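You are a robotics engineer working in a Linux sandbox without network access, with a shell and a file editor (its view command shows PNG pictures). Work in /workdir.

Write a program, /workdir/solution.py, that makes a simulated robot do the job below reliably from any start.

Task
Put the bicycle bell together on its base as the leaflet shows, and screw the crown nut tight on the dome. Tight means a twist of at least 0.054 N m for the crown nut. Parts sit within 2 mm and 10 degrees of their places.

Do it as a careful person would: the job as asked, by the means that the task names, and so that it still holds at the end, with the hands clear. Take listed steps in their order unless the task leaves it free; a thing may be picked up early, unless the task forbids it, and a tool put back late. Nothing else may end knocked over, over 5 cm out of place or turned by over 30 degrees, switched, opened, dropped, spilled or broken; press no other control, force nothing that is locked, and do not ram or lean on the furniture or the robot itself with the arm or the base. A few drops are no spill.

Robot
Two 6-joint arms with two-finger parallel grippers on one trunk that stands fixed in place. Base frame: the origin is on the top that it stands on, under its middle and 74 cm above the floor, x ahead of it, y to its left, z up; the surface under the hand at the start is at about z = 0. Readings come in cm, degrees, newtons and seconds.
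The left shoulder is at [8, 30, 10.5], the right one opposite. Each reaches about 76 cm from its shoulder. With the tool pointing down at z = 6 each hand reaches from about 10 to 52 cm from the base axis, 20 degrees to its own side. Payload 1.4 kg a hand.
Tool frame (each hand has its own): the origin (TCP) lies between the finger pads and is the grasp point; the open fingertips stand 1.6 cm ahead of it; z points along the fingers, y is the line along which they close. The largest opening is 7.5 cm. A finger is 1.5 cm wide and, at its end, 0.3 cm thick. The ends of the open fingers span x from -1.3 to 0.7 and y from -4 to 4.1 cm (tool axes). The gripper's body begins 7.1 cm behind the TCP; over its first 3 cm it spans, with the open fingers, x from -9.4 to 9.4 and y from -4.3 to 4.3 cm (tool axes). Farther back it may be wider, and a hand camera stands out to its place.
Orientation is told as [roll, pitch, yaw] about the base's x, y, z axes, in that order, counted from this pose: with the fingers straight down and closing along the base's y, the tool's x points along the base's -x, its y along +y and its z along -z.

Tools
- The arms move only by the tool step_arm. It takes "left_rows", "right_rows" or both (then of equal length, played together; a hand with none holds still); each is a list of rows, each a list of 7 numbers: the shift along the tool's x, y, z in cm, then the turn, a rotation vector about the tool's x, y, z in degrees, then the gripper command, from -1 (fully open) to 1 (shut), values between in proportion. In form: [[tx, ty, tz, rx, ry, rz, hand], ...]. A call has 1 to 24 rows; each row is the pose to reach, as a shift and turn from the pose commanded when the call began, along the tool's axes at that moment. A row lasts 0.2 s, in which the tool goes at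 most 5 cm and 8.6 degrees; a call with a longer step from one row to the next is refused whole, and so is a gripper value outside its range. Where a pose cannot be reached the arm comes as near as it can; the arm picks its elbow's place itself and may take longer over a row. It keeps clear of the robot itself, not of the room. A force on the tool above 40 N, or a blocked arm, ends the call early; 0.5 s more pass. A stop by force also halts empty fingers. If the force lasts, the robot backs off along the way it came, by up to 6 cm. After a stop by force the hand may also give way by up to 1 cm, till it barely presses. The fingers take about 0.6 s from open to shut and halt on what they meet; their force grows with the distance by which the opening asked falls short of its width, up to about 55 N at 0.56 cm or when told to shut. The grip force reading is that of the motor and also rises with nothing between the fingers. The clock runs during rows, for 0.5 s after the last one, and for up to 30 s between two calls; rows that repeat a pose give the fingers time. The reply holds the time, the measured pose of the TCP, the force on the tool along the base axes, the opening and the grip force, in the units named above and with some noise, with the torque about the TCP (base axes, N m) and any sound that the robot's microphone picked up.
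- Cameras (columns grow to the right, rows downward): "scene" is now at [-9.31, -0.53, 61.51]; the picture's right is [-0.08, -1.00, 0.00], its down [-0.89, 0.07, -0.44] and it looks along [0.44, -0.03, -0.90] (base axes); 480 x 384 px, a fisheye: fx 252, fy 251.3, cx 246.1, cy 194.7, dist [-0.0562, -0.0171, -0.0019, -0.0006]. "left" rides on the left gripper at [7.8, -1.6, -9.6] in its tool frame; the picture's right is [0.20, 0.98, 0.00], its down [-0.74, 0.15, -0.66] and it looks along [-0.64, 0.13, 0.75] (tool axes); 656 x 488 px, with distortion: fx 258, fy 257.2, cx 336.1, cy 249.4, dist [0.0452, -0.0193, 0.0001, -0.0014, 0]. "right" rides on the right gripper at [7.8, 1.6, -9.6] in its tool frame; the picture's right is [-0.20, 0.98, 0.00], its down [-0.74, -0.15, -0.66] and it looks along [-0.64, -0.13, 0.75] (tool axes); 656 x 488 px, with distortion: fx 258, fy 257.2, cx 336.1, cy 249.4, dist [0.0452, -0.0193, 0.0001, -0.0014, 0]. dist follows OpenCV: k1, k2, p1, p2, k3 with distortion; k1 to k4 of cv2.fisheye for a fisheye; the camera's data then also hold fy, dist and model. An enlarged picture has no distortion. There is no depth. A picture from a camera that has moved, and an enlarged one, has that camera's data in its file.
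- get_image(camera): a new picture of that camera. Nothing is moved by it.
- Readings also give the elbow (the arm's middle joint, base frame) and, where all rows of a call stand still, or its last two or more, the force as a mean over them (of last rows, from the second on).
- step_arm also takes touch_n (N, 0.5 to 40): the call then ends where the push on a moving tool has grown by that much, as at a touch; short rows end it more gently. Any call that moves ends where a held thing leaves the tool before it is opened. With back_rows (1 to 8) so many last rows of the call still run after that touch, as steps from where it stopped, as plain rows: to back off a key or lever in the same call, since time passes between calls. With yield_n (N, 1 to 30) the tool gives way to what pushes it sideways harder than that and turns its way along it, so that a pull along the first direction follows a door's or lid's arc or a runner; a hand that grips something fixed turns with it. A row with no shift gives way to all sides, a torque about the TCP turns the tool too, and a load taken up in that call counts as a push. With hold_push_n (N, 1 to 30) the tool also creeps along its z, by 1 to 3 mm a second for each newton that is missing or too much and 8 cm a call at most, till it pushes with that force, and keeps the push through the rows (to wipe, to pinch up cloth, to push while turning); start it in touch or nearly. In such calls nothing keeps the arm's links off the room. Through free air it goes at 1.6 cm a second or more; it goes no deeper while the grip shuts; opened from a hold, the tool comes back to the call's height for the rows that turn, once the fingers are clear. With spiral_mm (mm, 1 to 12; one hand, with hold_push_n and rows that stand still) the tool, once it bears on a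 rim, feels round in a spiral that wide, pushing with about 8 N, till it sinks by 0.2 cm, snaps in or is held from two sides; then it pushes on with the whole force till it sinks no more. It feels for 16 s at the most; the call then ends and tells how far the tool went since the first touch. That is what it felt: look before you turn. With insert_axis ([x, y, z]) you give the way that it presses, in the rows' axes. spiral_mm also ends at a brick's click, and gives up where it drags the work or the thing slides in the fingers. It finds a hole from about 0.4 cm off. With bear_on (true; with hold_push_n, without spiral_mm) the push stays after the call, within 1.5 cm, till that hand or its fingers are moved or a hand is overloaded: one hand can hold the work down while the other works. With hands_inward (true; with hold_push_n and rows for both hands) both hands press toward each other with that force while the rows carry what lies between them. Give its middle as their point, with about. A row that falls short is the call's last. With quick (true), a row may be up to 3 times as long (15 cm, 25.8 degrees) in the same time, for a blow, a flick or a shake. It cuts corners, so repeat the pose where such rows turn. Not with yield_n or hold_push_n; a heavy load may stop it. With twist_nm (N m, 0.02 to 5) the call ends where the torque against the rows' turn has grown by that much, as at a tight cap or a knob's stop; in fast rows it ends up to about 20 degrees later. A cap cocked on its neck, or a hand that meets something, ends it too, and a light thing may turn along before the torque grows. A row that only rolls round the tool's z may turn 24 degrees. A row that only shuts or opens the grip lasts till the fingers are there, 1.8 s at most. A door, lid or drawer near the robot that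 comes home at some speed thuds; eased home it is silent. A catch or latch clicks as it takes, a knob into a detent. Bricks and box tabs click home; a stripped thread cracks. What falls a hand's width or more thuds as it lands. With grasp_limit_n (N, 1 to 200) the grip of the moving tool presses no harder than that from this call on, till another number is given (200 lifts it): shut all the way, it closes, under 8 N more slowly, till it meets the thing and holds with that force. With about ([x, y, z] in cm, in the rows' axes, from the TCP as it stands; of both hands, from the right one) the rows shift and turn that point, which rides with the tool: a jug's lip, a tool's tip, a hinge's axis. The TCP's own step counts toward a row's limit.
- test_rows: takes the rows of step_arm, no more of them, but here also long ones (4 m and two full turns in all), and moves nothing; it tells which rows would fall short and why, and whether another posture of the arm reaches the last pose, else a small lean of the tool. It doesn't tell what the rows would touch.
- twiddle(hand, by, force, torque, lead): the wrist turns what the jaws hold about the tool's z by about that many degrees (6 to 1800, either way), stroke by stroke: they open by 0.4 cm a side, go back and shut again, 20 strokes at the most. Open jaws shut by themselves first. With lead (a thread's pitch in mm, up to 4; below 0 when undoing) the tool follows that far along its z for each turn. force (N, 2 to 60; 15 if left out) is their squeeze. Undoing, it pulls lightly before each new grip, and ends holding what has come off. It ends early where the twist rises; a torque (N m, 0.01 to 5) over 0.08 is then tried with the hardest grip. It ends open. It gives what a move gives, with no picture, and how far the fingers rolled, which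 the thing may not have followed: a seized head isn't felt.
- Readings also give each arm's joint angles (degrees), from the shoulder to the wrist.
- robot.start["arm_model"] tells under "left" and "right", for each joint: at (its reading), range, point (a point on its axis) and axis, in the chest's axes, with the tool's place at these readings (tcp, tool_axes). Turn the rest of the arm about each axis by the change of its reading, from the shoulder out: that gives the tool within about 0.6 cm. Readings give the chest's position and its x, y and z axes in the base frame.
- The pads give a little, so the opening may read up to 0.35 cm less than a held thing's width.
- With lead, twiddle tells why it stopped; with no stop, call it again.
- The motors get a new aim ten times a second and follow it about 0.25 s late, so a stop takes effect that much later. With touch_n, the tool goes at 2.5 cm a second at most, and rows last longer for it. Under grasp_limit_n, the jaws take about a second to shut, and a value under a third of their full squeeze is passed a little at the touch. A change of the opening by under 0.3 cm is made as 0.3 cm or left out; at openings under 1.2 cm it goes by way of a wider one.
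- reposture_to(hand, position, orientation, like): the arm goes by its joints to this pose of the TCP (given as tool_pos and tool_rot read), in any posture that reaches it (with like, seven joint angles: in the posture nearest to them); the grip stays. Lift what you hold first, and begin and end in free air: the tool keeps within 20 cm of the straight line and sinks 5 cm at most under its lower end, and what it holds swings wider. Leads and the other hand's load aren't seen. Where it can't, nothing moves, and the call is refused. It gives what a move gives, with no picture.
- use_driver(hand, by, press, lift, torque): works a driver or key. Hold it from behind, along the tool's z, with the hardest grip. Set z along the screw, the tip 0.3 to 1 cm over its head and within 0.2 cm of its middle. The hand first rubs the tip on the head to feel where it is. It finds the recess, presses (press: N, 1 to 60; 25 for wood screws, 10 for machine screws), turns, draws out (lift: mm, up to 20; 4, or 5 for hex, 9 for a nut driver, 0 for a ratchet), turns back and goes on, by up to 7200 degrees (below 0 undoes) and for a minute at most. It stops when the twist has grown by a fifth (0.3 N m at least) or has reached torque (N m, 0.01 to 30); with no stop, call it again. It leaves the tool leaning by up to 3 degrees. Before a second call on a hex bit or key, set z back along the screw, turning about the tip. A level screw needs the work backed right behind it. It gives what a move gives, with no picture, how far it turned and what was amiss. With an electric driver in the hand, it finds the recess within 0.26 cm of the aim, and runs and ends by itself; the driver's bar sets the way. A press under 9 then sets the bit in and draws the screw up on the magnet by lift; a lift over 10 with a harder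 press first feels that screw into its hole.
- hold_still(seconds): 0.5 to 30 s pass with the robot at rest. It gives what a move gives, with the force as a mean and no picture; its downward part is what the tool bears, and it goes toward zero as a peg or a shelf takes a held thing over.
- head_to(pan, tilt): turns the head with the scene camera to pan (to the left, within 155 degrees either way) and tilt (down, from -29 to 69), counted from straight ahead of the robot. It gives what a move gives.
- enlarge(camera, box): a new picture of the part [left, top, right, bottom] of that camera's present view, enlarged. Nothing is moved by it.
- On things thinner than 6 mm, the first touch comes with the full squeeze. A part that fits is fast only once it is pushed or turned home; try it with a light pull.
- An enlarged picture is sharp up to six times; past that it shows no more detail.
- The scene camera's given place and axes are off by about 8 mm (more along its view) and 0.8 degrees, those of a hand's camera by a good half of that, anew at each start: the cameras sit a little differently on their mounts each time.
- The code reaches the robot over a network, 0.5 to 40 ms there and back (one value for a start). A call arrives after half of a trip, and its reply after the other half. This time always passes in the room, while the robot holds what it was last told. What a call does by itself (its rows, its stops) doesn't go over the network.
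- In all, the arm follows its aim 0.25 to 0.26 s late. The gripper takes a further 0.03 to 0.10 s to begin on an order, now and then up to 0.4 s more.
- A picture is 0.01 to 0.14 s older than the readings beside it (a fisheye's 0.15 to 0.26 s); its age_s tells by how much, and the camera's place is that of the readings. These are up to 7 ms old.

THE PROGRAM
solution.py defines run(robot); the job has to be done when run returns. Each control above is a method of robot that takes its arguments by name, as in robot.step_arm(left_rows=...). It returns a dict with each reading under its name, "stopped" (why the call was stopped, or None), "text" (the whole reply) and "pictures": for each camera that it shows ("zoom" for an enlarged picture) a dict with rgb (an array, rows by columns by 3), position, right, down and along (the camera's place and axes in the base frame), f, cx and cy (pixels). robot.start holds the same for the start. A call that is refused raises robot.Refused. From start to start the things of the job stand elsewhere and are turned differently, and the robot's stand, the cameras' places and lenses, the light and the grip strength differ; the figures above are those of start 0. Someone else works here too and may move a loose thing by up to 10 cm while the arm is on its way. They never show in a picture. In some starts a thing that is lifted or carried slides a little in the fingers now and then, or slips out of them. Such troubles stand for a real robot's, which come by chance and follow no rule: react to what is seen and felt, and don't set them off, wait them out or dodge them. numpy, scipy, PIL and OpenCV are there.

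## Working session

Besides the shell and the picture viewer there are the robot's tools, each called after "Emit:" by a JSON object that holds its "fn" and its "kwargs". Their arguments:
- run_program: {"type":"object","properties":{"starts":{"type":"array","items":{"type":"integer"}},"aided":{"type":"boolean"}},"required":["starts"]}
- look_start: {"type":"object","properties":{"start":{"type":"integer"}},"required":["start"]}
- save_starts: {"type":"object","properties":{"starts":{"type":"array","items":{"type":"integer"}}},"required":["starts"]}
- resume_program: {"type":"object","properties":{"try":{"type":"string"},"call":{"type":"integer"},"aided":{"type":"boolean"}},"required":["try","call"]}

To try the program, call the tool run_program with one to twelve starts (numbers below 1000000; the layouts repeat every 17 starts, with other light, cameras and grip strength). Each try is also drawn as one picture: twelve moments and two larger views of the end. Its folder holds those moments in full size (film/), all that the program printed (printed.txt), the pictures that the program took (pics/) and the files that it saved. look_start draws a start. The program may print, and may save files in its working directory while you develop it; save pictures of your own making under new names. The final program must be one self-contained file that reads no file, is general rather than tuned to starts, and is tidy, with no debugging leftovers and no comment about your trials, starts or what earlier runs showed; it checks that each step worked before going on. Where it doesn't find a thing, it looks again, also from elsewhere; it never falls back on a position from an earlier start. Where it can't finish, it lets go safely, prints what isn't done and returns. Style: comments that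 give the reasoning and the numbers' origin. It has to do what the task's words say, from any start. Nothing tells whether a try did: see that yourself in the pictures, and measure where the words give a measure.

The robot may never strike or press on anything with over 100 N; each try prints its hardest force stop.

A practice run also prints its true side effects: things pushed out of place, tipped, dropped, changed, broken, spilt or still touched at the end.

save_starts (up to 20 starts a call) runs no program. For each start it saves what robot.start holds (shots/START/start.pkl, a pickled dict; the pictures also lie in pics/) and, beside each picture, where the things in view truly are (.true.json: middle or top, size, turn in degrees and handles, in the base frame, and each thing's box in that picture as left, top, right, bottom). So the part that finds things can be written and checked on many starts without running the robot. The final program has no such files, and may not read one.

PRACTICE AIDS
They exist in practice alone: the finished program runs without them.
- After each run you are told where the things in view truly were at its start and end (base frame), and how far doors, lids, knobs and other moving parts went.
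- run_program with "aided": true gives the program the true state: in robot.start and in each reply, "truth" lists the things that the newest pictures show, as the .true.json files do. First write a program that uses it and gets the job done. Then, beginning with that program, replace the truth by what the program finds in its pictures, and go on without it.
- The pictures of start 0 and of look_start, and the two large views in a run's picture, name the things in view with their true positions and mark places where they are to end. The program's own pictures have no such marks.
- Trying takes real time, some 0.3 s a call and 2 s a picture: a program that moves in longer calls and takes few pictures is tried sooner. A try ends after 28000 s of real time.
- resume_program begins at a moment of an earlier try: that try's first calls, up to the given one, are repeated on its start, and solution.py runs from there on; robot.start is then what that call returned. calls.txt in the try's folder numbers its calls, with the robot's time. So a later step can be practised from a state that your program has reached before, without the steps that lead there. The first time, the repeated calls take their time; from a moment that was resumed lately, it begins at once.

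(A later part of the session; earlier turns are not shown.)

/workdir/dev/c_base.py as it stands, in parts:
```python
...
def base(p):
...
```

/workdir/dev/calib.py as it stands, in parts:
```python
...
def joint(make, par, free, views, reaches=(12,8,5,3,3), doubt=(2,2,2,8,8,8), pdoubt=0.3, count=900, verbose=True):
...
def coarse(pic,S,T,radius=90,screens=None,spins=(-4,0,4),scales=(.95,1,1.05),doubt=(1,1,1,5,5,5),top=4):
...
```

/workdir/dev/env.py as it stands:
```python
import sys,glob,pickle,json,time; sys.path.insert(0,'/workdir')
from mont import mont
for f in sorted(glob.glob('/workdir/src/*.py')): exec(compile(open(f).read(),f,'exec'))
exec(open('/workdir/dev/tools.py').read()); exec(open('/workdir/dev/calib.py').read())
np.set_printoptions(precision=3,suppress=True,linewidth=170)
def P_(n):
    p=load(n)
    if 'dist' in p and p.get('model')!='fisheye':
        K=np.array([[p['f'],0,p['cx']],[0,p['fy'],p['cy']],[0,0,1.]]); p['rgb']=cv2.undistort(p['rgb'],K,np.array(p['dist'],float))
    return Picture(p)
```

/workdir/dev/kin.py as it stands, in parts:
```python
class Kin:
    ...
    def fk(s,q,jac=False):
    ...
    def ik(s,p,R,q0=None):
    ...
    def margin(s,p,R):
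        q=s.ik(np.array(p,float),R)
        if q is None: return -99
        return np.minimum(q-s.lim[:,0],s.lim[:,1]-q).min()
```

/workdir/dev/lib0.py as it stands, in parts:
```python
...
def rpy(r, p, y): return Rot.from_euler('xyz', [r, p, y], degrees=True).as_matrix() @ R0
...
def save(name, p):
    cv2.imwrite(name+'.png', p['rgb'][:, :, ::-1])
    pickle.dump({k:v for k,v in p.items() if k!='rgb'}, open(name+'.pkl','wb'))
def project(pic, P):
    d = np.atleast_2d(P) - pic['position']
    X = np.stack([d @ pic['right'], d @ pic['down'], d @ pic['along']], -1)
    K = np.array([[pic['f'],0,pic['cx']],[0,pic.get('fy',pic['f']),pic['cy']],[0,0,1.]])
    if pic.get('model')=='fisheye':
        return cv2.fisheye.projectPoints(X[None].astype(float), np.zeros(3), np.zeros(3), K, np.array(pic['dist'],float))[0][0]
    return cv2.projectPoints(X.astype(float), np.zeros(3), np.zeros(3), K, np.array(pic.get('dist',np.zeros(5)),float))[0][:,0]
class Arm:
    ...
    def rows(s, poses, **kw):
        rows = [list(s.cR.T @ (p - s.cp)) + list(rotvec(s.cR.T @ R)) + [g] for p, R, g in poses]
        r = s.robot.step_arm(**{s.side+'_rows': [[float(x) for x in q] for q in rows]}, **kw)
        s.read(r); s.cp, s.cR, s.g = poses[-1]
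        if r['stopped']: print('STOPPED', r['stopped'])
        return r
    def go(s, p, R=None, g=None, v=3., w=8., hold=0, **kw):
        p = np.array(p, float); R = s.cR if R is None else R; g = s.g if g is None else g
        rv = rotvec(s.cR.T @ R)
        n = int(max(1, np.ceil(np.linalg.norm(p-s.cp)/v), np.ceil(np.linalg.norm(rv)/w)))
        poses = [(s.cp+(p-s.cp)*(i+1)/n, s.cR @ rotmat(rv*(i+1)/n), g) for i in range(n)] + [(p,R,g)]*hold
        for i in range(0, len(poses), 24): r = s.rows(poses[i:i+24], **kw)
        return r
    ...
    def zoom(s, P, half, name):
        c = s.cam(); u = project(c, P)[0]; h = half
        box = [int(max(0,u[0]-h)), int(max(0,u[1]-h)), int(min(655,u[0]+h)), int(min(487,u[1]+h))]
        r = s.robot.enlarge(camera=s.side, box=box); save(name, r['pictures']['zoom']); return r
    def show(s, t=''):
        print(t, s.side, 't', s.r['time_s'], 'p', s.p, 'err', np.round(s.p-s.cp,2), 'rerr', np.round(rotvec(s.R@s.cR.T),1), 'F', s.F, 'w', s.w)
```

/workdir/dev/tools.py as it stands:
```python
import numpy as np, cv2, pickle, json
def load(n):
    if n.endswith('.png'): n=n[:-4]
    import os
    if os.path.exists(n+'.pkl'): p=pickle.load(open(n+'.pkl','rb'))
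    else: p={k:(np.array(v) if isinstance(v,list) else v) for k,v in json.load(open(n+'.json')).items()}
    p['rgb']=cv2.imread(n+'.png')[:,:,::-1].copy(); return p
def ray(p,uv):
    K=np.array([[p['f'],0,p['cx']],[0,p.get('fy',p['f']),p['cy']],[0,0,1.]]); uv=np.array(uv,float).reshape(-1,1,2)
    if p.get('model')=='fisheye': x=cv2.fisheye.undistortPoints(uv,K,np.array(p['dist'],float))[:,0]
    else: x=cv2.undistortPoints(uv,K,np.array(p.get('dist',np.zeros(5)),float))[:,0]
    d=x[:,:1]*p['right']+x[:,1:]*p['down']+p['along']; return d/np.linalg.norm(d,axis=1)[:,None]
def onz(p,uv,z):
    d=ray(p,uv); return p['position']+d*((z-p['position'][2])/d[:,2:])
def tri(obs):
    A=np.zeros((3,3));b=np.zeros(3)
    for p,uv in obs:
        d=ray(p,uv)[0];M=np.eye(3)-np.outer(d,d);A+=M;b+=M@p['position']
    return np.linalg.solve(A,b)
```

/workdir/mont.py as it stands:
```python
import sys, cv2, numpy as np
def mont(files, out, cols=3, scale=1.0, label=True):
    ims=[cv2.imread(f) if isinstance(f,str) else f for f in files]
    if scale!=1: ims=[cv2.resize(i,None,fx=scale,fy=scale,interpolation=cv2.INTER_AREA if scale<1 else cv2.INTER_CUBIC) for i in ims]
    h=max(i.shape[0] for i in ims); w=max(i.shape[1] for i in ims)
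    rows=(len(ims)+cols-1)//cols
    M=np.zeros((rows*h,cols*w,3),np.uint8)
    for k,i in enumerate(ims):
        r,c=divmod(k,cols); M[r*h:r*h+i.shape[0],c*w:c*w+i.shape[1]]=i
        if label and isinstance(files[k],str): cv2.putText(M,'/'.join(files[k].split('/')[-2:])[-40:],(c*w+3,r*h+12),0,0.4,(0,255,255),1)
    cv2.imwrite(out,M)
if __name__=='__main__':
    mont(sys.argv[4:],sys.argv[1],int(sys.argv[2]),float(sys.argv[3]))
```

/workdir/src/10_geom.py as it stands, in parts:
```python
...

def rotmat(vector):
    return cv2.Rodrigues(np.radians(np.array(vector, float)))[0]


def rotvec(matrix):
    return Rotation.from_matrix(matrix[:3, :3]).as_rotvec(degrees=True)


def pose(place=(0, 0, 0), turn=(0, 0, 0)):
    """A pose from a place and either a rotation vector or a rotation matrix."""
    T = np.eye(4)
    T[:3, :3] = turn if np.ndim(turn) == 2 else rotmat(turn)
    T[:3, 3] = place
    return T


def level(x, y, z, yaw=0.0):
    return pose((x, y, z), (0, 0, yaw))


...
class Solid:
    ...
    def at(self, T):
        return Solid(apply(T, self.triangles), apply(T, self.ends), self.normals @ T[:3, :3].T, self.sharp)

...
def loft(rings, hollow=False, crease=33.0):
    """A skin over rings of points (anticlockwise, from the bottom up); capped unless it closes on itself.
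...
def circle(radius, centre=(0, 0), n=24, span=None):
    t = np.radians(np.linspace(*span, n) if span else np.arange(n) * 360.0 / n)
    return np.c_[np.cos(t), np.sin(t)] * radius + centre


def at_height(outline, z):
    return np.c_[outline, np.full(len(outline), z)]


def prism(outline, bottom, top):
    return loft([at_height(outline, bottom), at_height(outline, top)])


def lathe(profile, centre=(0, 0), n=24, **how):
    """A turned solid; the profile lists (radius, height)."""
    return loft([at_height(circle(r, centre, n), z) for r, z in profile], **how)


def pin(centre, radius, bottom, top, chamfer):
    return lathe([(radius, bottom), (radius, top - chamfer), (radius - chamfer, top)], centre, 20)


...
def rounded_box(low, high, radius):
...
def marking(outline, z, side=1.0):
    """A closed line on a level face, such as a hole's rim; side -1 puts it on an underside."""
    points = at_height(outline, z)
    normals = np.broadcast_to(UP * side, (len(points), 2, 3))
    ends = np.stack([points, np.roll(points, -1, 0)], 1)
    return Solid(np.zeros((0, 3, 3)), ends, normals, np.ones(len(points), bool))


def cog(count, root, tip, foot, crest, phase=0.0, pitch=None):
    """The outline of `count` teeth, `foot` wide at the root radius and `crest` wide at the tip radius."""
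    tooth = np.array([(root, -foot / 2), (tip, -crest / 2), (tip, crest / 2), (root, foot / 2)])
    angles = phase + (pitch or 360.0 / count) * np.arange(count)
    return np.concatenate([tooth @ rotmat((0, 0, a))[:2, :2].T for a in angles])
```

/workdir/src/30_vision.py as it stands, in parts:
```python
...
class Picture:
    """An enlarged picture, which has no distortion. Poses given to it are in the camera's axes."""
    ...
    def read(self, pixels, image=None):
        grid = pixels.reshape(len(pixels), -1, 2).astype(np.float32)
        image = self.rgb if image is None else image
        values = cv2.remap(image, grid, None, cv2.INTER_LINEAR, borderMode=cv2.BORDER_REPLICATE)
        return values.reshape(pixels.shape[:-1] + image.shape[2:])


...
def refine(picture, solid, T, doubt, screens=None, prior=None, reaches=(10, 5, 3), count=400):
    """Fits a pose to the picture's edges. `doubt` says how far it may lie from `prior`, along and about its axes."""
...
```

View /workdir/pics/m.png

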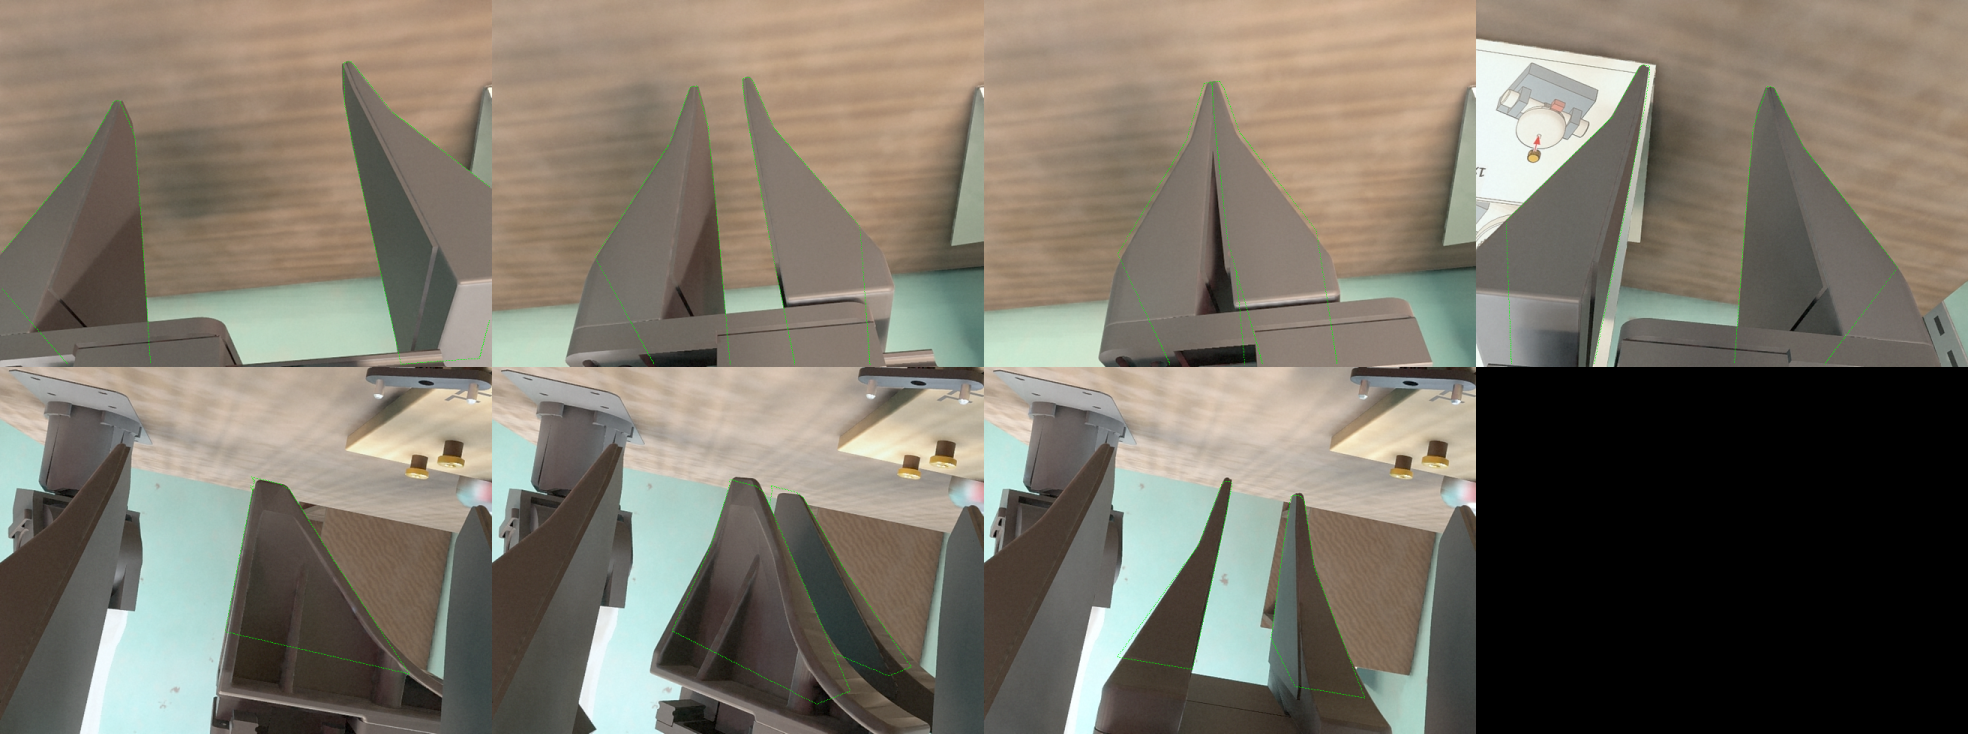

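```bash
cd /workdir; cat > dev/c_more.py <<'EOF'
src=open('/workdir/dev/c_parts.py').read().split("if __name__")[0]; exec(src)
def gear(p):
    return prism(cog(26,p['root'],p['tip'],p['foot'],p['crest']),p['z0'],p['z1'])+marking(circle(p['hr']),p['z1'])
def spring(p):
    h=p['L']/2; s=lathe([(p['cr'],-p['cl']),(p['cr'],p['cl'])],n=16).at(pose((0,0,p['cz']),(0,90,0)))
    for x in(-h,h): s+=lathe([(p['r'],0),(p['R'],0),(p['R'],p['t']),(p['r'],p['t'])],(x,0),hollow=True)
    return s
d='runs/004_start0/'; out=[]
out+=run('gear',gear,dict(gear_par,z0=.26),['tip','z1'],[d+f'Lgear{i}' for i in (0,2,4,5,6)],level(32,11.5,1.5),2,spins=(-6,-3,0,3,6))
out+=run('spring',spring,dict(L=2.532,cr=.29,cl=.83,cz=.3,r=.185,R=.343,t=.09),['L'],[d+f'Rspring{i}' for i in (1,2,3,0)],level(31.4,-11.3,.9,-36),3)
mont(out,'pics/m.png',5)
exec(open('/workdir/dev/c_base.py').read().split("if __name__")[0].split('\n',1)[1])
par,TT=pickle.load(open('dev/base2.pkl','rb'))
names=[f'runs/003_start0/z{i}' for i in range(5)]+['runs/005_start0/'+n for n in [f'B{i}' for i in range(9)]+[f'Bz{i}' for i in (1,2,3,4,5,6,7,8)]]
views=[[P_(n),T] for n,T in zip(names,TT)]
def cup(p):
    R,r=p['R'],p['r']; arc=np.linspace(-180+p['a_g0'],180-p['a_g1'],42)
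    s=loft([[ (rr*np.cos(np.radians(a)),rr*np.sin(np.radians(a)),z) for rr,z in ((r,-.2),(r,p['rim']),(R,p['rim']),(R,-.2))] for a in arc])
    s+=prism(np.r_[circle(r,n=42,span=(arc[0],arc[-1])),circle(R,n=8,span=(arc[-1],arc[0]+360))],-.2,0)
    b=base(p); k=len(lathe([(R,p['cupb']),(R,0)],n=48).ends)
    s+=lathe([(p['pr'],0),(p['pr'],p['sh'])],n=20)+pin((0,0),p['tr'],p['sh'],p['top'],p['tc'])
    s+=pin((p['lx'],0),p['lr'],0,p['lh'],p['lc'])+pin((p['gx'],p['gy']),p['lr'],0,p['gh'],p['lc'])
    s+=lathe([(p['cr'],0),(p['cr'],p['ch'])],(p['sx'],p['sy']),20)+pin((p['sx'],p['sy']),p['sr'],p['ch'],p['sth'],p['sc'])
    s+=rounded_box((-3.8,-4.8,p['bz0']),(3.8,4.8,-3.6),.2)
    for k in(-1,1): s+=rounded_box((-1.4,k*3.6-.6,-4),(1.4,k*3.6+.6,-.6),.2)
    s+=lathe([(.99,-5.6),(1.11,-5.48),(1.11,5.48),(.99,5.6)],n=32).at(pose((0,0,-2),(90,0,0)))
    return s
par.update(a_g0=32,a_g1=22,sth=.75,sc=.055,top=3.2,tc=.07)
par=joint(cup,par,['a_g0','a_g1','sth','sc','sr','top','tc','tr','lh','gh','lc','lr','bz0','r','R','rim'],views,reaches=(4,3,3))
EOF
python3 dev/c_more.py | grep -v '^t0\|^0/\|^/\|^rt0'
cat > src/20_shapes.py <<'EOF'


# ----------------------------------------------------------------------------------------------
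# The bell. Sizes were measured from close-ups of the parts. The base's frame has its origin where
# the post meets the cup's floor, x away from the lever's gap and z up; a part's frame has its origin
# on its underside.
# ----------------------------------------------------------------------------------------------

LEVER_PIN, GEAR_PIN, SPRING_PIN = np.array([(-1.3, 0.0), (0.3, -1.38), (1.3, 1.4)])
LEVER_HOOK = np.array([0.1, 1.0])  # the lever's own pin for the spring, from its hub
PIN_TOP, HOOK_TOP, SHOULDER, POST_TOP = 0.94, 0.75, 2.35, 3.2
BOARD_TOP, TABLE_TOP = -6.3, -7.2
BOARD_HALF = np.array([10.0, 16.5])


def base_solid():
    arc = (-148.0, 158.0)  # the rim leaves a gap for the lever
    section = ((2.575, -0.2), (2.575, 0.35), (2.7, 0.35), (2.7, -0.2))
    solid = loft(np.stack([at_height(circle(r, n=42, span=arc), z) for r, z in section], 1))
    solid += prism(np.r_[circle(2.575, n=42, span=arc), circle(2.7, n=8, span=(arc[1], arc[0] + 360))], -0.2, 0)
    solid += lathe([(0.25, 0), (0.25, SHOULDER)], n=20) + pin((0, 0), 0.195, SHOULDER, POST_TOP, 0.07)
    solid += pin(LEVER_PIN, 0.18, 0, PIN_TOP, 0.07) + pin(GEAR_PIN, 0.18, 0, PIN_TOP, 0.07)
    solid += lathe([(0.3, 0), (0.3, 0.255)], SPRING_PIN, 20) + pin(SPRING_PIN, 0.125, 0.255, HOOK_TOP, 0.055)
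    solid += rounded_box((-3.8, -4.8, -6.17), (3.8, 4.8, -3.6), 0.2)
    for y in (-3.6, 3.6):
        solid += rounded_box((-1.4, y - 0.6, -4.0), (1.4, y + 0.6, -0.6), 0.2)
    bar = lathe([(0.99, -5.6), (1.11, -5.48), (1.11, 5.48), (0.99, 5.6)], n=32)
    return solid + bar.at(pose((0, 0, -2.0), (90, 0, 0)))


BASE = base_solid()
EOF
cat > dev/e4.py <<'EOF'
def run(robot):
    A = Arm(robot,'right'); K=Kin(robot.start,'right')
    B=np.array([33,-2,7.2]); log=[]
    def rec(tag):
        r=A.zoom(B,85,f'p{len(log)}'); pic=Picture(r['pictures']['zoom'])
        log.append(dict(tag=tag,cp=A.cp,cR=A.cR,p=A.p,R=A.R,cam=pic.camera,q=A.r['right_joint angles'],F=A.F,t=A.r['time_s']))
        pickle.dump(log,open('log.pkl','wb'))
    A.go([33,-14,14],rpy(0,-10,0)); P=np.array([33.5,-2,13.5]); R=rpy(0,-10,0)
    A.go(P,R,hold=1); rec('arrive')
    r=robot.hold_still(seconds=5); A.read(r); rec('wait')
    for ax in range(3):
        for d in (.05,.1,.15,.2,.3,.4,.3,.2,.1,0,-.1,-.2,-.3,0):
            A.go(P+np.eye(3)[ax]*d,R); rec(f'ax{ax} {d}')
    # dither
    for k in range(2):
        Q=P+np.array([.3,.2,0])*k
        poses=[(Q+a*np.array([1,1,.5])*(-1)**i, R@rotmat(np.array([1,1,1])*a*3*(-1)**i),-1) for i,a in enumerate(np.linspace(.4,0,12))]
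        A.rows(poses); rec('dither')
EOF
cat src/10_geom.py src/20_shapes.py src/30_vision.py > /tmp/a.py; python3 - <<'EOF'
s=open('/workdir/dev/lib0.py').read().replace('def rotvec','def rotvec_').replace('def rotmat','def rotmat_')
open('/workdir/solution.py','w').write(open('/tmp/a.py').read()+s+open('/workdir/dev/kin.py').read()+open('/workdir/dev/e4.py').read())
EOF
```

```text
root=0.796(0.000), foot=0.123(0.001), crest=0.058(0.001), z0=0.299(0.001), hr=0.183(0.000)
support [0.99 0.83 0.89 0.89 0.82]
root=0.796(0.000), foot=0.123(0.001), crest=0.058(0.001), z0=0.299(0.001), hr=0.183(0.000)
support [0.99 0.83 0.89 0.89 0.82]
cr=0.291(0.001), cl=0.828(0.001), cz=0.299(0.002), r=0.186(0.001), R=0.344(0.001), t=0.087(0.002)
support [0.8  0.83 0.72 0.78]
cr=0.291(0.001), cl=0.827(0.001), cz=0.299(0.002), r=0.186(0.001), R=0.344(0.001), t=0.087(0.002)
support [0.8  0.83 0.72 0.78]
a_g0=31.261(0.076), a_g1=21.852(0.076), sth=0.744(0.004), sc=0.062(0.004), sr=0.128(0.002), top=3.209(0.005), tc=0.054(0.005), tr=0.200(0.001), lh=0.934(0.003), gh=0.934(0.003), lc=0.071(0.002), lr=0.179(0.001), bz0=-6.159(0.003), r=2.576(0.001), R=2.704(0.001), rim=0.348(0.001)
support [0.82 0.79 0.74 0.82 0.83 0.64 0.85 0.84 0.8  0.79 0.78 0.84 0.82 0.82 0.83 0.84 0.78 0.8  0.8  0.83 0.8  0.84]
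```

Emit:
{"fn": "run_program", "kwargs": {"starts": [0,4], "aided": true}}

```text
start 0: the program ran to its end; ended at 48 s after 93 calls; force stops 0; side effects: none; picture: runs/006_start0/film.png
truly, at the start (base frame, cm): thumb lever middle [38.7, 11.5, 2.2], turned -90.0 degrees; rotor arm middle [22.1, -1.4, 1.0], turned -146.0 degrees; bell dome middle [34.1, -20.1, 1.7], turned -92.0 degrees; crown nut middle [42.3, -5.4, 1.4], turned 138.0 degrees; bell leaflet middle [57.9, 7.7, 13.3], turned -85.0 degrees; bell base middle [33.0, -2.0, 5.7], turned -90.0 degrees; bell board middle [33.0, -2.0, 1.0], turned -90.0 degrees
truly, at the end (base frame, cm): thumb lever middle [38.7, 11.5, 2.2], turned -90.0 degrees; lever spring middle [31.4, -11.3, 1.2], turned -36.0 degrees; double gear middle [32.0, 11.5, 1.8], turned -90.0 degrees; keeper link middle [32.0, 6.5, 1.9], turned 0.0 degrees; rotor arm middle [22.1, -1.4, 1.0], turned -146.0 degrees; striker ring middle [26.8, -10.5, 1.9], turned -90.0 degrees; striker ring middle [26.8, -15.5, 1.9], turned -90.0 degrees; bell dome middle [34.1, -20.1, 1.7], turned -92.0 degrees; crown nut middle [42.3, -5.4, 1.4], turned 138.0 degrees; bell base middle [33.0, -2.0, 5.7], turned -90.0 degrees; bell board middle [33.0, -2.0, 1.0], turned -90.0 degrees; bell leaflet middle [57.9, 7.7, 13.3], turned -85.0 degrees

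start 4: the program ran to its end; ended at 47 s after 93 calls; force stops 0; side effects: none; picture: runs/006_start4/film.png
truly, at the start (base frame, cm): thumb lever middle [38.7, 11.5, 2.2], turned -90.0 degrees; lever spring middle [41.7, 17.0, 0.3], turned -139.0 degrees; rotor arm middle [17.6, -3.7, 1.0], turned 156.0 degrees; bell dome middle [41.3, -0.4, 2.0], turned 96.0 degrees; crown nut middle [40.9, -14.5, 1.4], turned 45.0 degrees; bell leaflet middle [59.0, -8.7, 13.3], turned -92.0 degrees; bell base middle [33.0, -2.0, 5.6], turned -90.0 degrees; bell board middle [33.0, -2.0, 1.0], turned -90.0 degrees
truly, at the end (base frame, cm): thumb lever middle [38.7, 11.5, 2.2], turned -90.0 degrees; lever spring middle [41.7, 17.0, 0.3], turned -139.0 degrees; double gear middle [32.0, 11.5, 1.8], turned -90.0 degrees; keeper link middle [32.0, 6.5, 1.9], turned 0.0 degrees; rotor arm middle [17.6, -3.7, 1.0], turned 156.0 degrees; striker ring middle [26.8, -10.5, 1.9], turned -90.0 degrees; striker ring middle [26.8, -15.5, 1.9], turned -90.0 degrees; bell dome middle [41.3, -0.4, 2.0], turned 96.0 degrees; crown nut middle [40.9, -14.5, 1.4], turned 45.0 degrees; bell base middle [33.0, -2.0, 5.6], turned -90.0 degrees; bell board middle [33.0, -2.0, 1.0], turned -90.0 degrees; bell leaflet middle [59.0, -8.7, 13.3], turned -92.0 degrees
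```

```bash
cd /workdir; cat > dev/a4.py <<'EOF'
exec(open('/workdir/dev/env.py').read()); Rot=Rotation; exec(open('dev/kin.py').read())
np.set_printoptions(precision=2,suppress=True,linewidth=200,floatmode='fixed',sign=' ')
for s in sys.argv[1:]:
    d=f'runs/006_start{s}/'; log=pickle.load(open(d+'log.pkl','rb')); K=Kin(pickle.load(open(f'shots/{s}/start.pkl','rb')),'right')
    W=level(33,-2,7.2); corr=None
    mount=inv(pose(log[0]['p'],log[0]['R']))@log[0]['cam']
    for i,l in enumerate(log):
        pic=P_(d+f'p{i}')
        if corr is None: f=coarse(pic,BASE,inv(pic.camera)@W)
        else: f=refine(pic,BASE,inv(pic.camera)@corr,(1,1,1,5,5,5),reaches=(16,8,4,3),count=800)
        corr=pic.camera@f.T
        true=W@inv(f.T)@inv(mount); read=pic.camera@inv(mount)
        qc=K.ik(l['cp'],l['cR']); qr=K.ik(read[:3,3],read[:3,:3]); qt=K.ik(true[:3,3],true[:3,:3])
        if i==0: q0=qt-qr; t0=true[:3,3]-read[:3,3]; print('offset',q0,t0)
        if s=='0' or i<16 or i>42: print(f"{l['tag']:10s} {f.support:.2f} cmd-read mm",(l['cp']-read[:3,3])*10,'q',qc-qr,'| true-read mm',(true[:3,3]-read[:3,3]-t0)*10,'q',qt-qr-q0)
EOF
python3 dev/a4.py 0 4
```

```text
offset [ 1.07 -1.08  0.44  1.32  0.64 -0.92] [-0.94 -0.25  0.50]
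arrive     0.80 cmd-read mm [ 1.30 -0.50 -0.40] q [-0.12  0.13 -0.11 -0.03  0.14 -0.02] | true-read mm [ 0.00  0.00  0.00] q [ 0.00  0.00  0.00  0.00  0.00  0.00]
wait       0.81 cmd-read mm [ 1.18 -0.61 -0.42] q [-0.12  0.10 -0.06 -0.03  0.13 -0.03] | true-read mm [ 0.00 -0.10 -0.03] q [-0.01 -0.04  0.07 -0.05 -0.00 -0.01]
ax0 0.05   0.81 cmd-read mm [ 1.05 -1.08 -0.77] q [-0.16  0.00  0.16 -0.14  0.11 -0.09] | true-read mm [ 0.16  0.17 -0.12] q [-0.01  0.05 -0.04 -0.02 -0.03 -0.04]
ax0 0.1    0.80 cmd-read mm [ 1.12 -0.59 -0.51] q [-0.12  0.06  0.02 -0.11  0.11 -0.13] | true-read mm [-0.04  0.51 -0.27] q [ 0.04  0.10 -0.08 -0.00 -0.03 -0.03]
ax0 0.15   0.81 cmd-read mm [ 1.06 -0.39 -0.19] q [-0.08  0.12 -0.14 -0.01  0.13 -0.18] | true-read mm [-0.17  0.31  0.04] q [ 0.05  0.04 -0.07  0.04  0.00 -0.02]
ax0 0.2    0.81 cmd-read mm [ 0.77 -1.35 -0.68] q [-0.16 -0.07  0.25 -0.15  0.10 -0.24] | true-read mm [-0.12  0.15 -0.04] q [ 0.02 -0.00  0.02 -0.02 -0.00 -0.03]
ax0 0.3    0.81 cmd-read mm [ 0.90 -0.49 -0.88] q [-0.08  0.10  0.05 -0.13  0.09 -0.25] | true-read mm [-0.04  0.51 -0.24] q [ 0.03  0.06 -0.02 -0.05 -0.03 -0.02]
ax0 0.4    0.80 cmd-read mm [ 0.70 -0.06 -0.89] q [-0.02  0.13  0.00 -0.12  0.08 -0.20] | true-read mm [-0.31  0.34 -0.14] q [ 0.04 -0.04  0.11 -0.08 -0.03  0.00]
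ax0 0.3    0.80 cmd-read mm [ 0.22 -0.40 -0.55] q [-0.02 -0.06  0.22 -0.17  0.09 -0.14] | true-read mm [ 0.20 -0.01 -0.46] q [-0.06  0.04  0.06 -0.06 -0.05 -0.03]
ax0 0.2    0.81 cmd-read mm [ 0.33 -0.02  0.27] q [ 0.02 -0.16  0.18 -0.22  0.12 -0.04] | true-read mm [ 0.51 -0.37 -0.27] q [-0.09  0.01  0.06 -0.06  0.02 -0.04]
ax0 0.1    0.82 cmd-read mm [ 0.78 -0.05  0.74] q [-0.04 -0.16  0.07 -0.20  0.11 -0.02] | true-read mm [ 1.23 -0.82 -0.26] q [-0.22  0.10 -0.07  0.02 -0.01 -0.06]
ax0 0      0.82 cmd-read mm [-0.21 -0.05  0.75] q [ 0.06 -0.36  0.36 -0.29  0.12  0.09] | true-read mm [ 1.20 -0.82 -0.29] q [-0.21  0.08 -0.04 -0.01  0.00 -0.05]
ax0 -0.1   0.82 cmd-read mm [ 0.78 -0.51  0.87] q [-0.07 -0.34  0.30 -0.33  0.15  0.01] | true-read mm [ 1.12 -1.26 -0.49] q [-0.24 -0.02  0.16 -0.10  0.02 -0.05]
ax0 -0.2   0.81 cmd-read mm [ 0.46 -0.24  0.05] q [-0.01 -0.25  0.36 -0.35  0.15  0.08] | true-read mm [ 1.27 -1.01 -0.52] q [-0.23  0.10 -0.02 -0.01 -0.01 -0.08]
ax0 -0.3   0.81 cmd-read mm [ 1.37 -0.15  0.56] q [-0.09 -0.17  0.11 -0.31  0.15  0.01] | true-read mm [ 1.33 -1.01 -0.46] q [-0.23  0.08 -0.01 -0.04 -0.00 -0.06]
ax0 0      0.81 cmd-read mm [ 1.21 -0.29 -0.35] q [-0.08  0.11 -0.09 -0.09  0.12 -0.22] | true-read mm [-0.25  0.20 -0.02] q [ 0.04 -0.01  0.02 -0.02 -0.01 -0.01]
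ax1 0.05   0.81 cmd-read mm [ 0.43 -0.39 -0.72] q [-0.02  0.01  0.14 -0.14  0.13 -0.13] | true-read mm [-0.21  0.31 -0.16] q [ 0.04  0.04 -0.02  0.01 -0.03  0.02]
ax1 0.1    0.81 cmd-read mm [ 0.42  0.10 -0.73] q [ 0.03  0.12 -0.01 -0.08  0.14 -0.08] | true-read mm [-0.20  0.29 -0.17] q [ 0.04  0.02  0.01 -0.02 -0.02  0.01]
ax1 0.15   0.81 cmd-read mm [ 0.40 -0.22 -1.14] q [ 0.01  0.06  0.17 -0.17  0.16 -0.06] | true-read mm [ 0.16 -0.17 -0.30] q [-0.04  0.00  0.07 -0.05  0.00 -0.01]
ax1 0.2    0.81 cmd-read mm [-0.42 -0.29 -0.37] q [ 0.07 -0.08  0.19 -0.05  0.14  0.00] | true-read mm [ 0.09  0.03 -0.21] q [-0.01  0.02  0.03 -0.04  0.01 -0.00]
ax1 0.3    0.81 cmd-read mm [-0.32  0.07 -0.76] q [ 0.10 -0.01  0.19 -0.11  0.15  0.06] | true-read mm [ 0.49 -0.28 -0.18] q [-0.08  0.01  0.04 -0.07  0.01 -0.05]
ax1 0.4    0.81 cmd-read mm [-0.06  0.66 -0.18] q [ 0.13  0.09 -0.09  0.00  0.16  0.14] | true-read mm [ 0.80 -0.65 -0.21] q [-0.15  0.01  0.05 -0.07 -0.01 -0.08]
ax1 0.3    0.81 cmd-read mm [ 1.61  0.56  1.19] q [-0.05  0.12 -0.47  0.05  0.14  0.01] | true-read mm [ 1.46 -0.74 -0.56] q [-0.23  0.14 -0.06 -0.05 -0.03 -0.08]
ax1 0.2    0.80 cmd-read mm [ 0.24  0.20  1.00] q [ 0.06 -0.08 -0.12  0.02  0.16  0.02] | true-read mm [ 0.17 -0.05 -0.53] q [-0.03  0.06  0.04 -0.03  0.00  0.04]
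ax1 0.1    0.80 cmd-read mm [ 0.83 -0.34  1.57] q [-0.05 -0.16 -0.13 -0.00  0.13 -0.13] | true-read mm [ 0.34  0.00 -0.44] q [-0.04  0.10 -0.03 -0.02 -0.01 -0.03]
ax1 0      0.81 cmd-read mm [ 1.02 -0.49  1.05] q [-0.09 -0.15 -0.02 -0.12  0.11 -0.21] | true-read mm [ 0.02  0.21 -0.47] q [ 0.01  0.09 -0.01 -0.01 -0.01 -0.02]
ax1 -0.1   0.80 cmd-read mm [ 0.69  0.21  0.92] q [ 0.02 -0.14 -0.01 -0.18  0.14 -0.14] | true-read mm [-0.22  0.41 -0.36] q [ 0.06  0.08 -0.03  0.01  0.01  0.02]
ax1 -0.2   0.81 cmd-read mm [ 0.70 -0.76  1.02] q [-0.08 -0.33  0.26 -0.28  0.12 -0.25] | true-read mm [-0.21  0.42 -0.25] q [ 0.06  0.08 -0.05  0.02  0.00  0.01]
ax1 -0.3   0.80 cmd-read mm [ 1.29  0.23  0.50] q [-0.06  0.02 -0.14 -0.16  0.07 -0.22] | true-read mm [ 0.26  0.44 -0.69] q [ 0.01  0.22 -0.17  0.06 -0.02 -0.00]
ax1 0      0.82 cmd-read mm [ 1.39  0.65  0.06] q [-0.02  0.30 -0.46  0.08  0.13 -0.01] | true-read mm [ 1.18 -0.94 -0.20] q [-0.21  0.03  0.00 -0.03  0.03 -0.02]
ax2 0.05   0.81 cmd-read mm [ 0.99 -0.33  0.05] q [-0.09  0.00 -0.02 -0.10  0.09 -0.06] | true-read mm [ 1.40 -1.02 -0.52] q [-0.25  0.05  0.05 -0.10 -0.01 -0.09]
ax2 0.1    0.81 cmd-read mm [ 0.89 -0.44  0.66] q [-0.09 -0.01 -0.14  0.03  0.10 -0.06] | true-read mm [ 1.31 -1.10 -0.39] q [-0.26  0.01  0.07 -0.09 -0.01 -0.09]
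ax2 0.15   0.81 cmd-read mm [ 0.26 -0.62 -0.16] q [-0.04 -0.03  0.08 -0.01  0.13 -0.00] | true-read mm [ 0.86 -0.93 -0.39] q [-0.18 -0.01  0.11 -0.08  0.02 -0.03]
ax2 0.2    0.82 cmd-read mm [ 0.28 -0.57  0.45] q [-0.04 -0.01 -0.09  0.12  0.12 -0.01] | true-read mm [ 0.86 -0.87 -0.28] q [-0.18 -0.01  0.09 -0.07  0.02 -0.03]
ax2 0.3    0.82 cmd-read mm [ 0.52 -0.19  0.68] q [-0.02  0.08 -0.28  0.18  0.12 -0.02] | true-read mm [ 0.89 -0.73 -0.08] q [-0.17  0.06 -0.07  0.03 -0.00 -0.04]
ax2 0.4    0.82 cmd-read mm [ 0.39 -0.37  0.46] q [-0.03  0.04 -0.17  0.14  0.12 -0.00] | true-read mm [ 0.90 -0.71  0.04] q [-0.16  0.02 -0.03 -0.01  0.03 -0.02]
ax2 0.3    0.81 cmd-read mm [ 0.38 -0.36 -0.54] q [-0.03 -0.01  0.14 -0.12  0.12 -0.00] | true-read mm [ 0.92 -0.69  0.03] q [-0.17  0.04 -0.06  0.01  0.01 -0.03]
ax2 0.2    0.81 cmd-read mm [ 0.76 -0.05 -0.08] q [-0.04 -0.07  0.11 -0.22  0.10 -0.02] | true-read mm [ 0.91 -0.74 -0.19] q [-0.18  0.04 -0.01 -0.02 -0.02 -0.06]
ax2 0.1    0.81 cmd-read mm [ 0.80  0.10  0.16] q [-0.02 -0.05  0.04 -0.19  0.11 -0.03] | true-read mm [ 0.88 -0.63 -0.19] q [-0.16  0.11 -0.11  0.07 -0.01 -0.05]
ax2 0      0.82 cmd-read mm [ 0.60  0.45  0.44] q [ 0.04 -0.10  0.04 -0.23  0.12 -0.02] | true-read mm [ 0.71 -0.28 -0.35] q [-0.11  0.07 -0.01 -0.05 -0.01 -0.05]
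ax2 -0.1   0.81 cmd-read mm [ 0.98  0.29  0.63] q [-0.02 -0.06 -0.06 -0.17  0.10 -0.03] | true-read mm [ 0.89 -0.60 -0.24] q [-0.15  0.07 -0.03 -0.00  0.01 -0.05]
ax2 -0.2   0.82 cmd-read mm [ 0.95  0.54  0.88] q [ 0.00 -0.08 -0.09 -0.19  0.09 -0.05] | true-read mm [ 0.69 -0.49 -0.19] q [-0.12  0.03  0.01 -0.03 -0.01 -0.07]
ax2 -0.3   0.81 cmd-read mm [ 1.00 -0.06  0.24] q [-0.06 -0.16  0.17 -0.33  0.09 -0.08] | true-read mm [ 0.95 -0.85 -0.11] q [-0.19  0.01  0.01 -0.01 -0.01 -0.05]
ax2 0      0.81 cmd-read mm [ 0.54 -0.42 -0.21] q [-0.05 -0.02  0.08 -0.10  0.10 -0.08] | true-read mm [ 0.98 -0.70 -0.34] q [-0.17  0.00  0.08 -0.11  0.01 -0.07]
dither     0.81 cmd-read mm [ 0.08 -0.31 -0.14] q [-0.01 -0.12  0.21 -0.13  0.08  0.12] | true-read mm [ 0.25 -0.08 -0.29] q [-0.01  0.00  0.07 -0.09  0.06 -0.05]
dither     0.82 cmd-read mm [ 0.54  0.01 -0.06] q [-0.05  0.20 -0.28  0.15 -0.02 -0.15] | true-read mm [ 0.16 -0.12 -0.32] q [-0.02 -0.02  0.12 -0.10  0.04 -0.03]
offset [-0.73  6.35 -7.70  7.86  1.48 -5.87] [ 0.41 -1.36 -0.73]
arrive     0.77 cmd-read mm [ 2.20 -0.40 -0.70] q [-0.14  0.79 -1.03  0.63  0.26 -0.19] | true-read mm [ 0.00  0.00  0.00] q [ 0.00  0.00  0.00  0.00  0.00  0.00]
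wait       0.77 cmd-read mm [ 2.09 -0.51 -0.71] q [-0.14  0.76 -0.99  0.63  0.26 -0.19] | true-read mm [ 0.01 -0.03 -0.02] q [ 0.00  0.03 -0.05  0.04  0.02 -0.00]
ax0 0.05   0.77 cmd-read mm [ 1.73 -1.17 -0.98] q [-0.16  0.43 -0.43  0.29  0.28 -0.24] | true-read mm [-0.11 -0.02  0.08] q [ 0.02  0.11 -0.23  0.18  0.03  0.00]
ax0 0.1    0.78 cmd-read mm [ 1.74 -0.76 -0.78] q [-0.12  0.53 -0.63  0.39  0.27 -0.27] | true-read mm [-0.57  0.32  0.24] q [ 0.10  0.11 -0.26  0.22  0.01  0.01]
ax0 0.15   0.76 cmd-read mm [ 0.17 -0.56 -0.19] q [ 0.04  0.23 -0.32  0.33  0.24 -0.17] | true-read mm [-0.96  0.70 -0.04] q [ 0.17  0.13 -0.26  0.20  0.01  0.06]
ax0 0.2    0.77 cmd-read mm [ 0.55 -0.56 -0.20] q [ 0.00  0.32 -0.45  0.38  0.23 -0.22] | true-read mm [-1.04  0.69 -0.05] q [ 0.18  0.12 -0.24  0.20  0.01  0.08]
ax0 0.3    0.77 cmd-read mm [ 0.83 -1.38 -0.53] q [-0.10  0.26 -0.28  0.31  0.23 -0.35] | true-read mm [-0.86  0.46 -0.05] q [ 0.15  0.15 -0.33  0.26  0.02  0.04]
ax0 0.4    0.77 cmd-read mm [-0.17 -1.21 -1.14] q [ 0.00  0.04  0.20  0.04  0.21 -0.25] | true-read mm [-1.01  0.74 -0.26] q [ 0.19  0.21 -0.41  0.27  0.04  0.12]
ax0 0.3    0.78 cmd-read mm [-0.56 -1.15 -0.52] q [ 0.05 -0.14  0.32 -0.03  0.22 -0.17] | true-read mm [-0.80  0.42 -0.24] q [ 0.13  0.21 -0.40  0.28  0.03  0.08]
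ax0 0.2    0.78 cmd-read mm [-0.23 -1.17 -0.07] q [ 0.01 -0.24  0.36 -0.11  0.23 -0.11] | true-read mm [-0.17 -0.26 -0.44] q [-0.00  0.21 -0.31  0.23  0.02  0.04]
ax0 0.1    0.78 cmd-read mm [ 0.01 -0.39  0.58] q [ 0.07 -0.17  0.11 -0.06  0.25 -0.02] | true-read mm [ 0.02 -0.43 -0.43] q [-0.04  0.26 -0.34  0.28  0.02  0.05]
ax0 0      0.78 cmd-read mm [ 0.21 -0.35  0.38] q [ 0.06 -0.24  0.25 -0.22  0.26 -0.01] | true-read mm [ 0.36 -1.03 -0.30] q [-0.14  0.14 -0.16  0.18  0.02  0.04]
ax0 -0.1   0.77 cmd-read mm [-0.27  0.06  1.30] q [ 0.15 -0.23  0.03 -0.01  0.28  0.09] | true-read mm [ 0.42 -1.03 -0.12] q [-0.15  0.14 -0.19  0.21  0.02  0.04]
ax0 -0.2   0.77 cmd-read mm [ 0.05 -0.04  1.03] q [ 0.11 -0.20  0.05 -0.06  0.29  0.04] | true-read mm [ 0.41 -1.21 -0.06] q [-0.17  0.08 -0.07  0.16  0.01 -0.00]
ax0 -0.3   0.77 cmd-read mm [ 0.57 -0.16  0.25] q [ 0.05 -0.18  0.20 -0.25  0.29 -0.00] | true-read mm [ 0.45 -1.38 -0.32] q [-0.19 -0.00  0.14  0.02  0.00 -0.03]
ax0 0      0.77 cmd-read mm [ 0.49 -1.13 -0.85] q [-0.04  0.05  0.12 -0.02  0.26 -0.24] | true-read mm [-0.28 -0.19  0.03] q [ 0.01  0.05 -0.13  0.13  0.02  0.03]
ax2 0      0.78 cmd-read mm [ 0.35 -0.52  1.04] q [ 0.03 -0.03 -0.20  0.18  0.27 -0.03] | true-read mm [ 0.64 -0.86 -0.82] q [-0.14  0.09  0.03 -0.04  0.05  0.05]
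dither     0.78 cmd-read mm [ 0.05 -0.18  0.27] q [ 0.03  0.12 -0.25  0.24  0.11 -0.03] | true-read mm [ 0.18 -0.55  0.13] q [-0.07  0.11 -0.22  0.20  0.02  0.03]
dither     0.76 cmd-read mm [-0.46 -0.74  0.07] q [ 0.03 -0.30  0.43 -0.19  0.13 -0.03] | true-read mm [-0.20 -0.27 -0.38] q [ 0.02  0.32 -0.56  0.40  0.05  0.08]
```

```bash
cd /workdir; cat > dev/e5.py <<'EOF'
def run(robot):
    base=[t for t in robot.start['truth'] if t['name']=='bell base'][0]['centre']; B=np.array([base[0],base[1],6.]); log=[]
    rng=np.random.default_rng(1)
    for side,sg in (('right',1),('left',-1)):
        A=Arm(robot,side); K=Kin(robot.start,side); home=(A.cp.copy(),A.cR.copy())
        for g in (-1,-0.3,0.5):
            A.go(A.cp,g=g,hold=4); r=robot.enlarge(camera=side,box=[245,180,445,330]); save(f'own_{side}_{g}',r['pictures']['zoom']); pickle.dump((A.p,A.R,A.w),open(f'own_{side}_{g}_tool.pkl','wb'))
        A.go(A.cp,g=-1); q=K.at.copy(); n=0
        while n<14:
            p=B+[rng.uniform(-14,4),rng.uniform(-16,4)*sg,rng.uniform(8,12)]; R=rpy(rng.uniform(-15,15),rng.uniform(-25,5),sg*rng.uniform(-50,100))
            if K.margin(p,R)<4 or p[0]<14 or p[0]>36: continue
            C=R@A.cam_R; u=project(dict(A.pic0,position=p+R@A.cam_p,right=C[:,0],down=C[:,1],along=C[:,2]),B)[0]
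            if not(130<u[0]<520 and 70<u[1]<190): continue
            q1=K.ik(p,R); m=int(np.abs(q1-q).max()/4.5)+2
            poses=[(*K.fk(q+(q1-q)*(i+1)/m),-1) for i in range(m)]; poses+=poses[-1:]
            if min(x[0][2] for x in poses[len(poses)//2:])<13.2: continue
            for i in range(0,len(poses),24): A.rows(poses[i:i+24])
            q=q1; A.show(); 
            if np.linalg.norm(A.p-A.cp)>.7: A.cp,A.cR=A.p,A.R; q=K.ik(A.p,A.R)
            r=A.zoom(B,110,f'{side}{n}'); log.append(dict(side=side,n=n,p=A.p,R=A.R,q=A.r[side+'_joint angles'])); n+=1
        q1=K.at; m=int(np.abs(q1-q).max()/4.5)+2
        poses=[(*K.fk(q+(q1-q)*(i+1)/m),-1) for i in range(m)]
        for i in range(0,len(poses),24): A.rows(poses[i:i+24])
    pickle.dump((log,B,robot.start['arm_model'],robot.start['chest position']),open('log.pkl','wb'))
EOF
cat dev/lib0.py dev/kin.py dev/e5.py > solution.py
```

```text
(no output)
```

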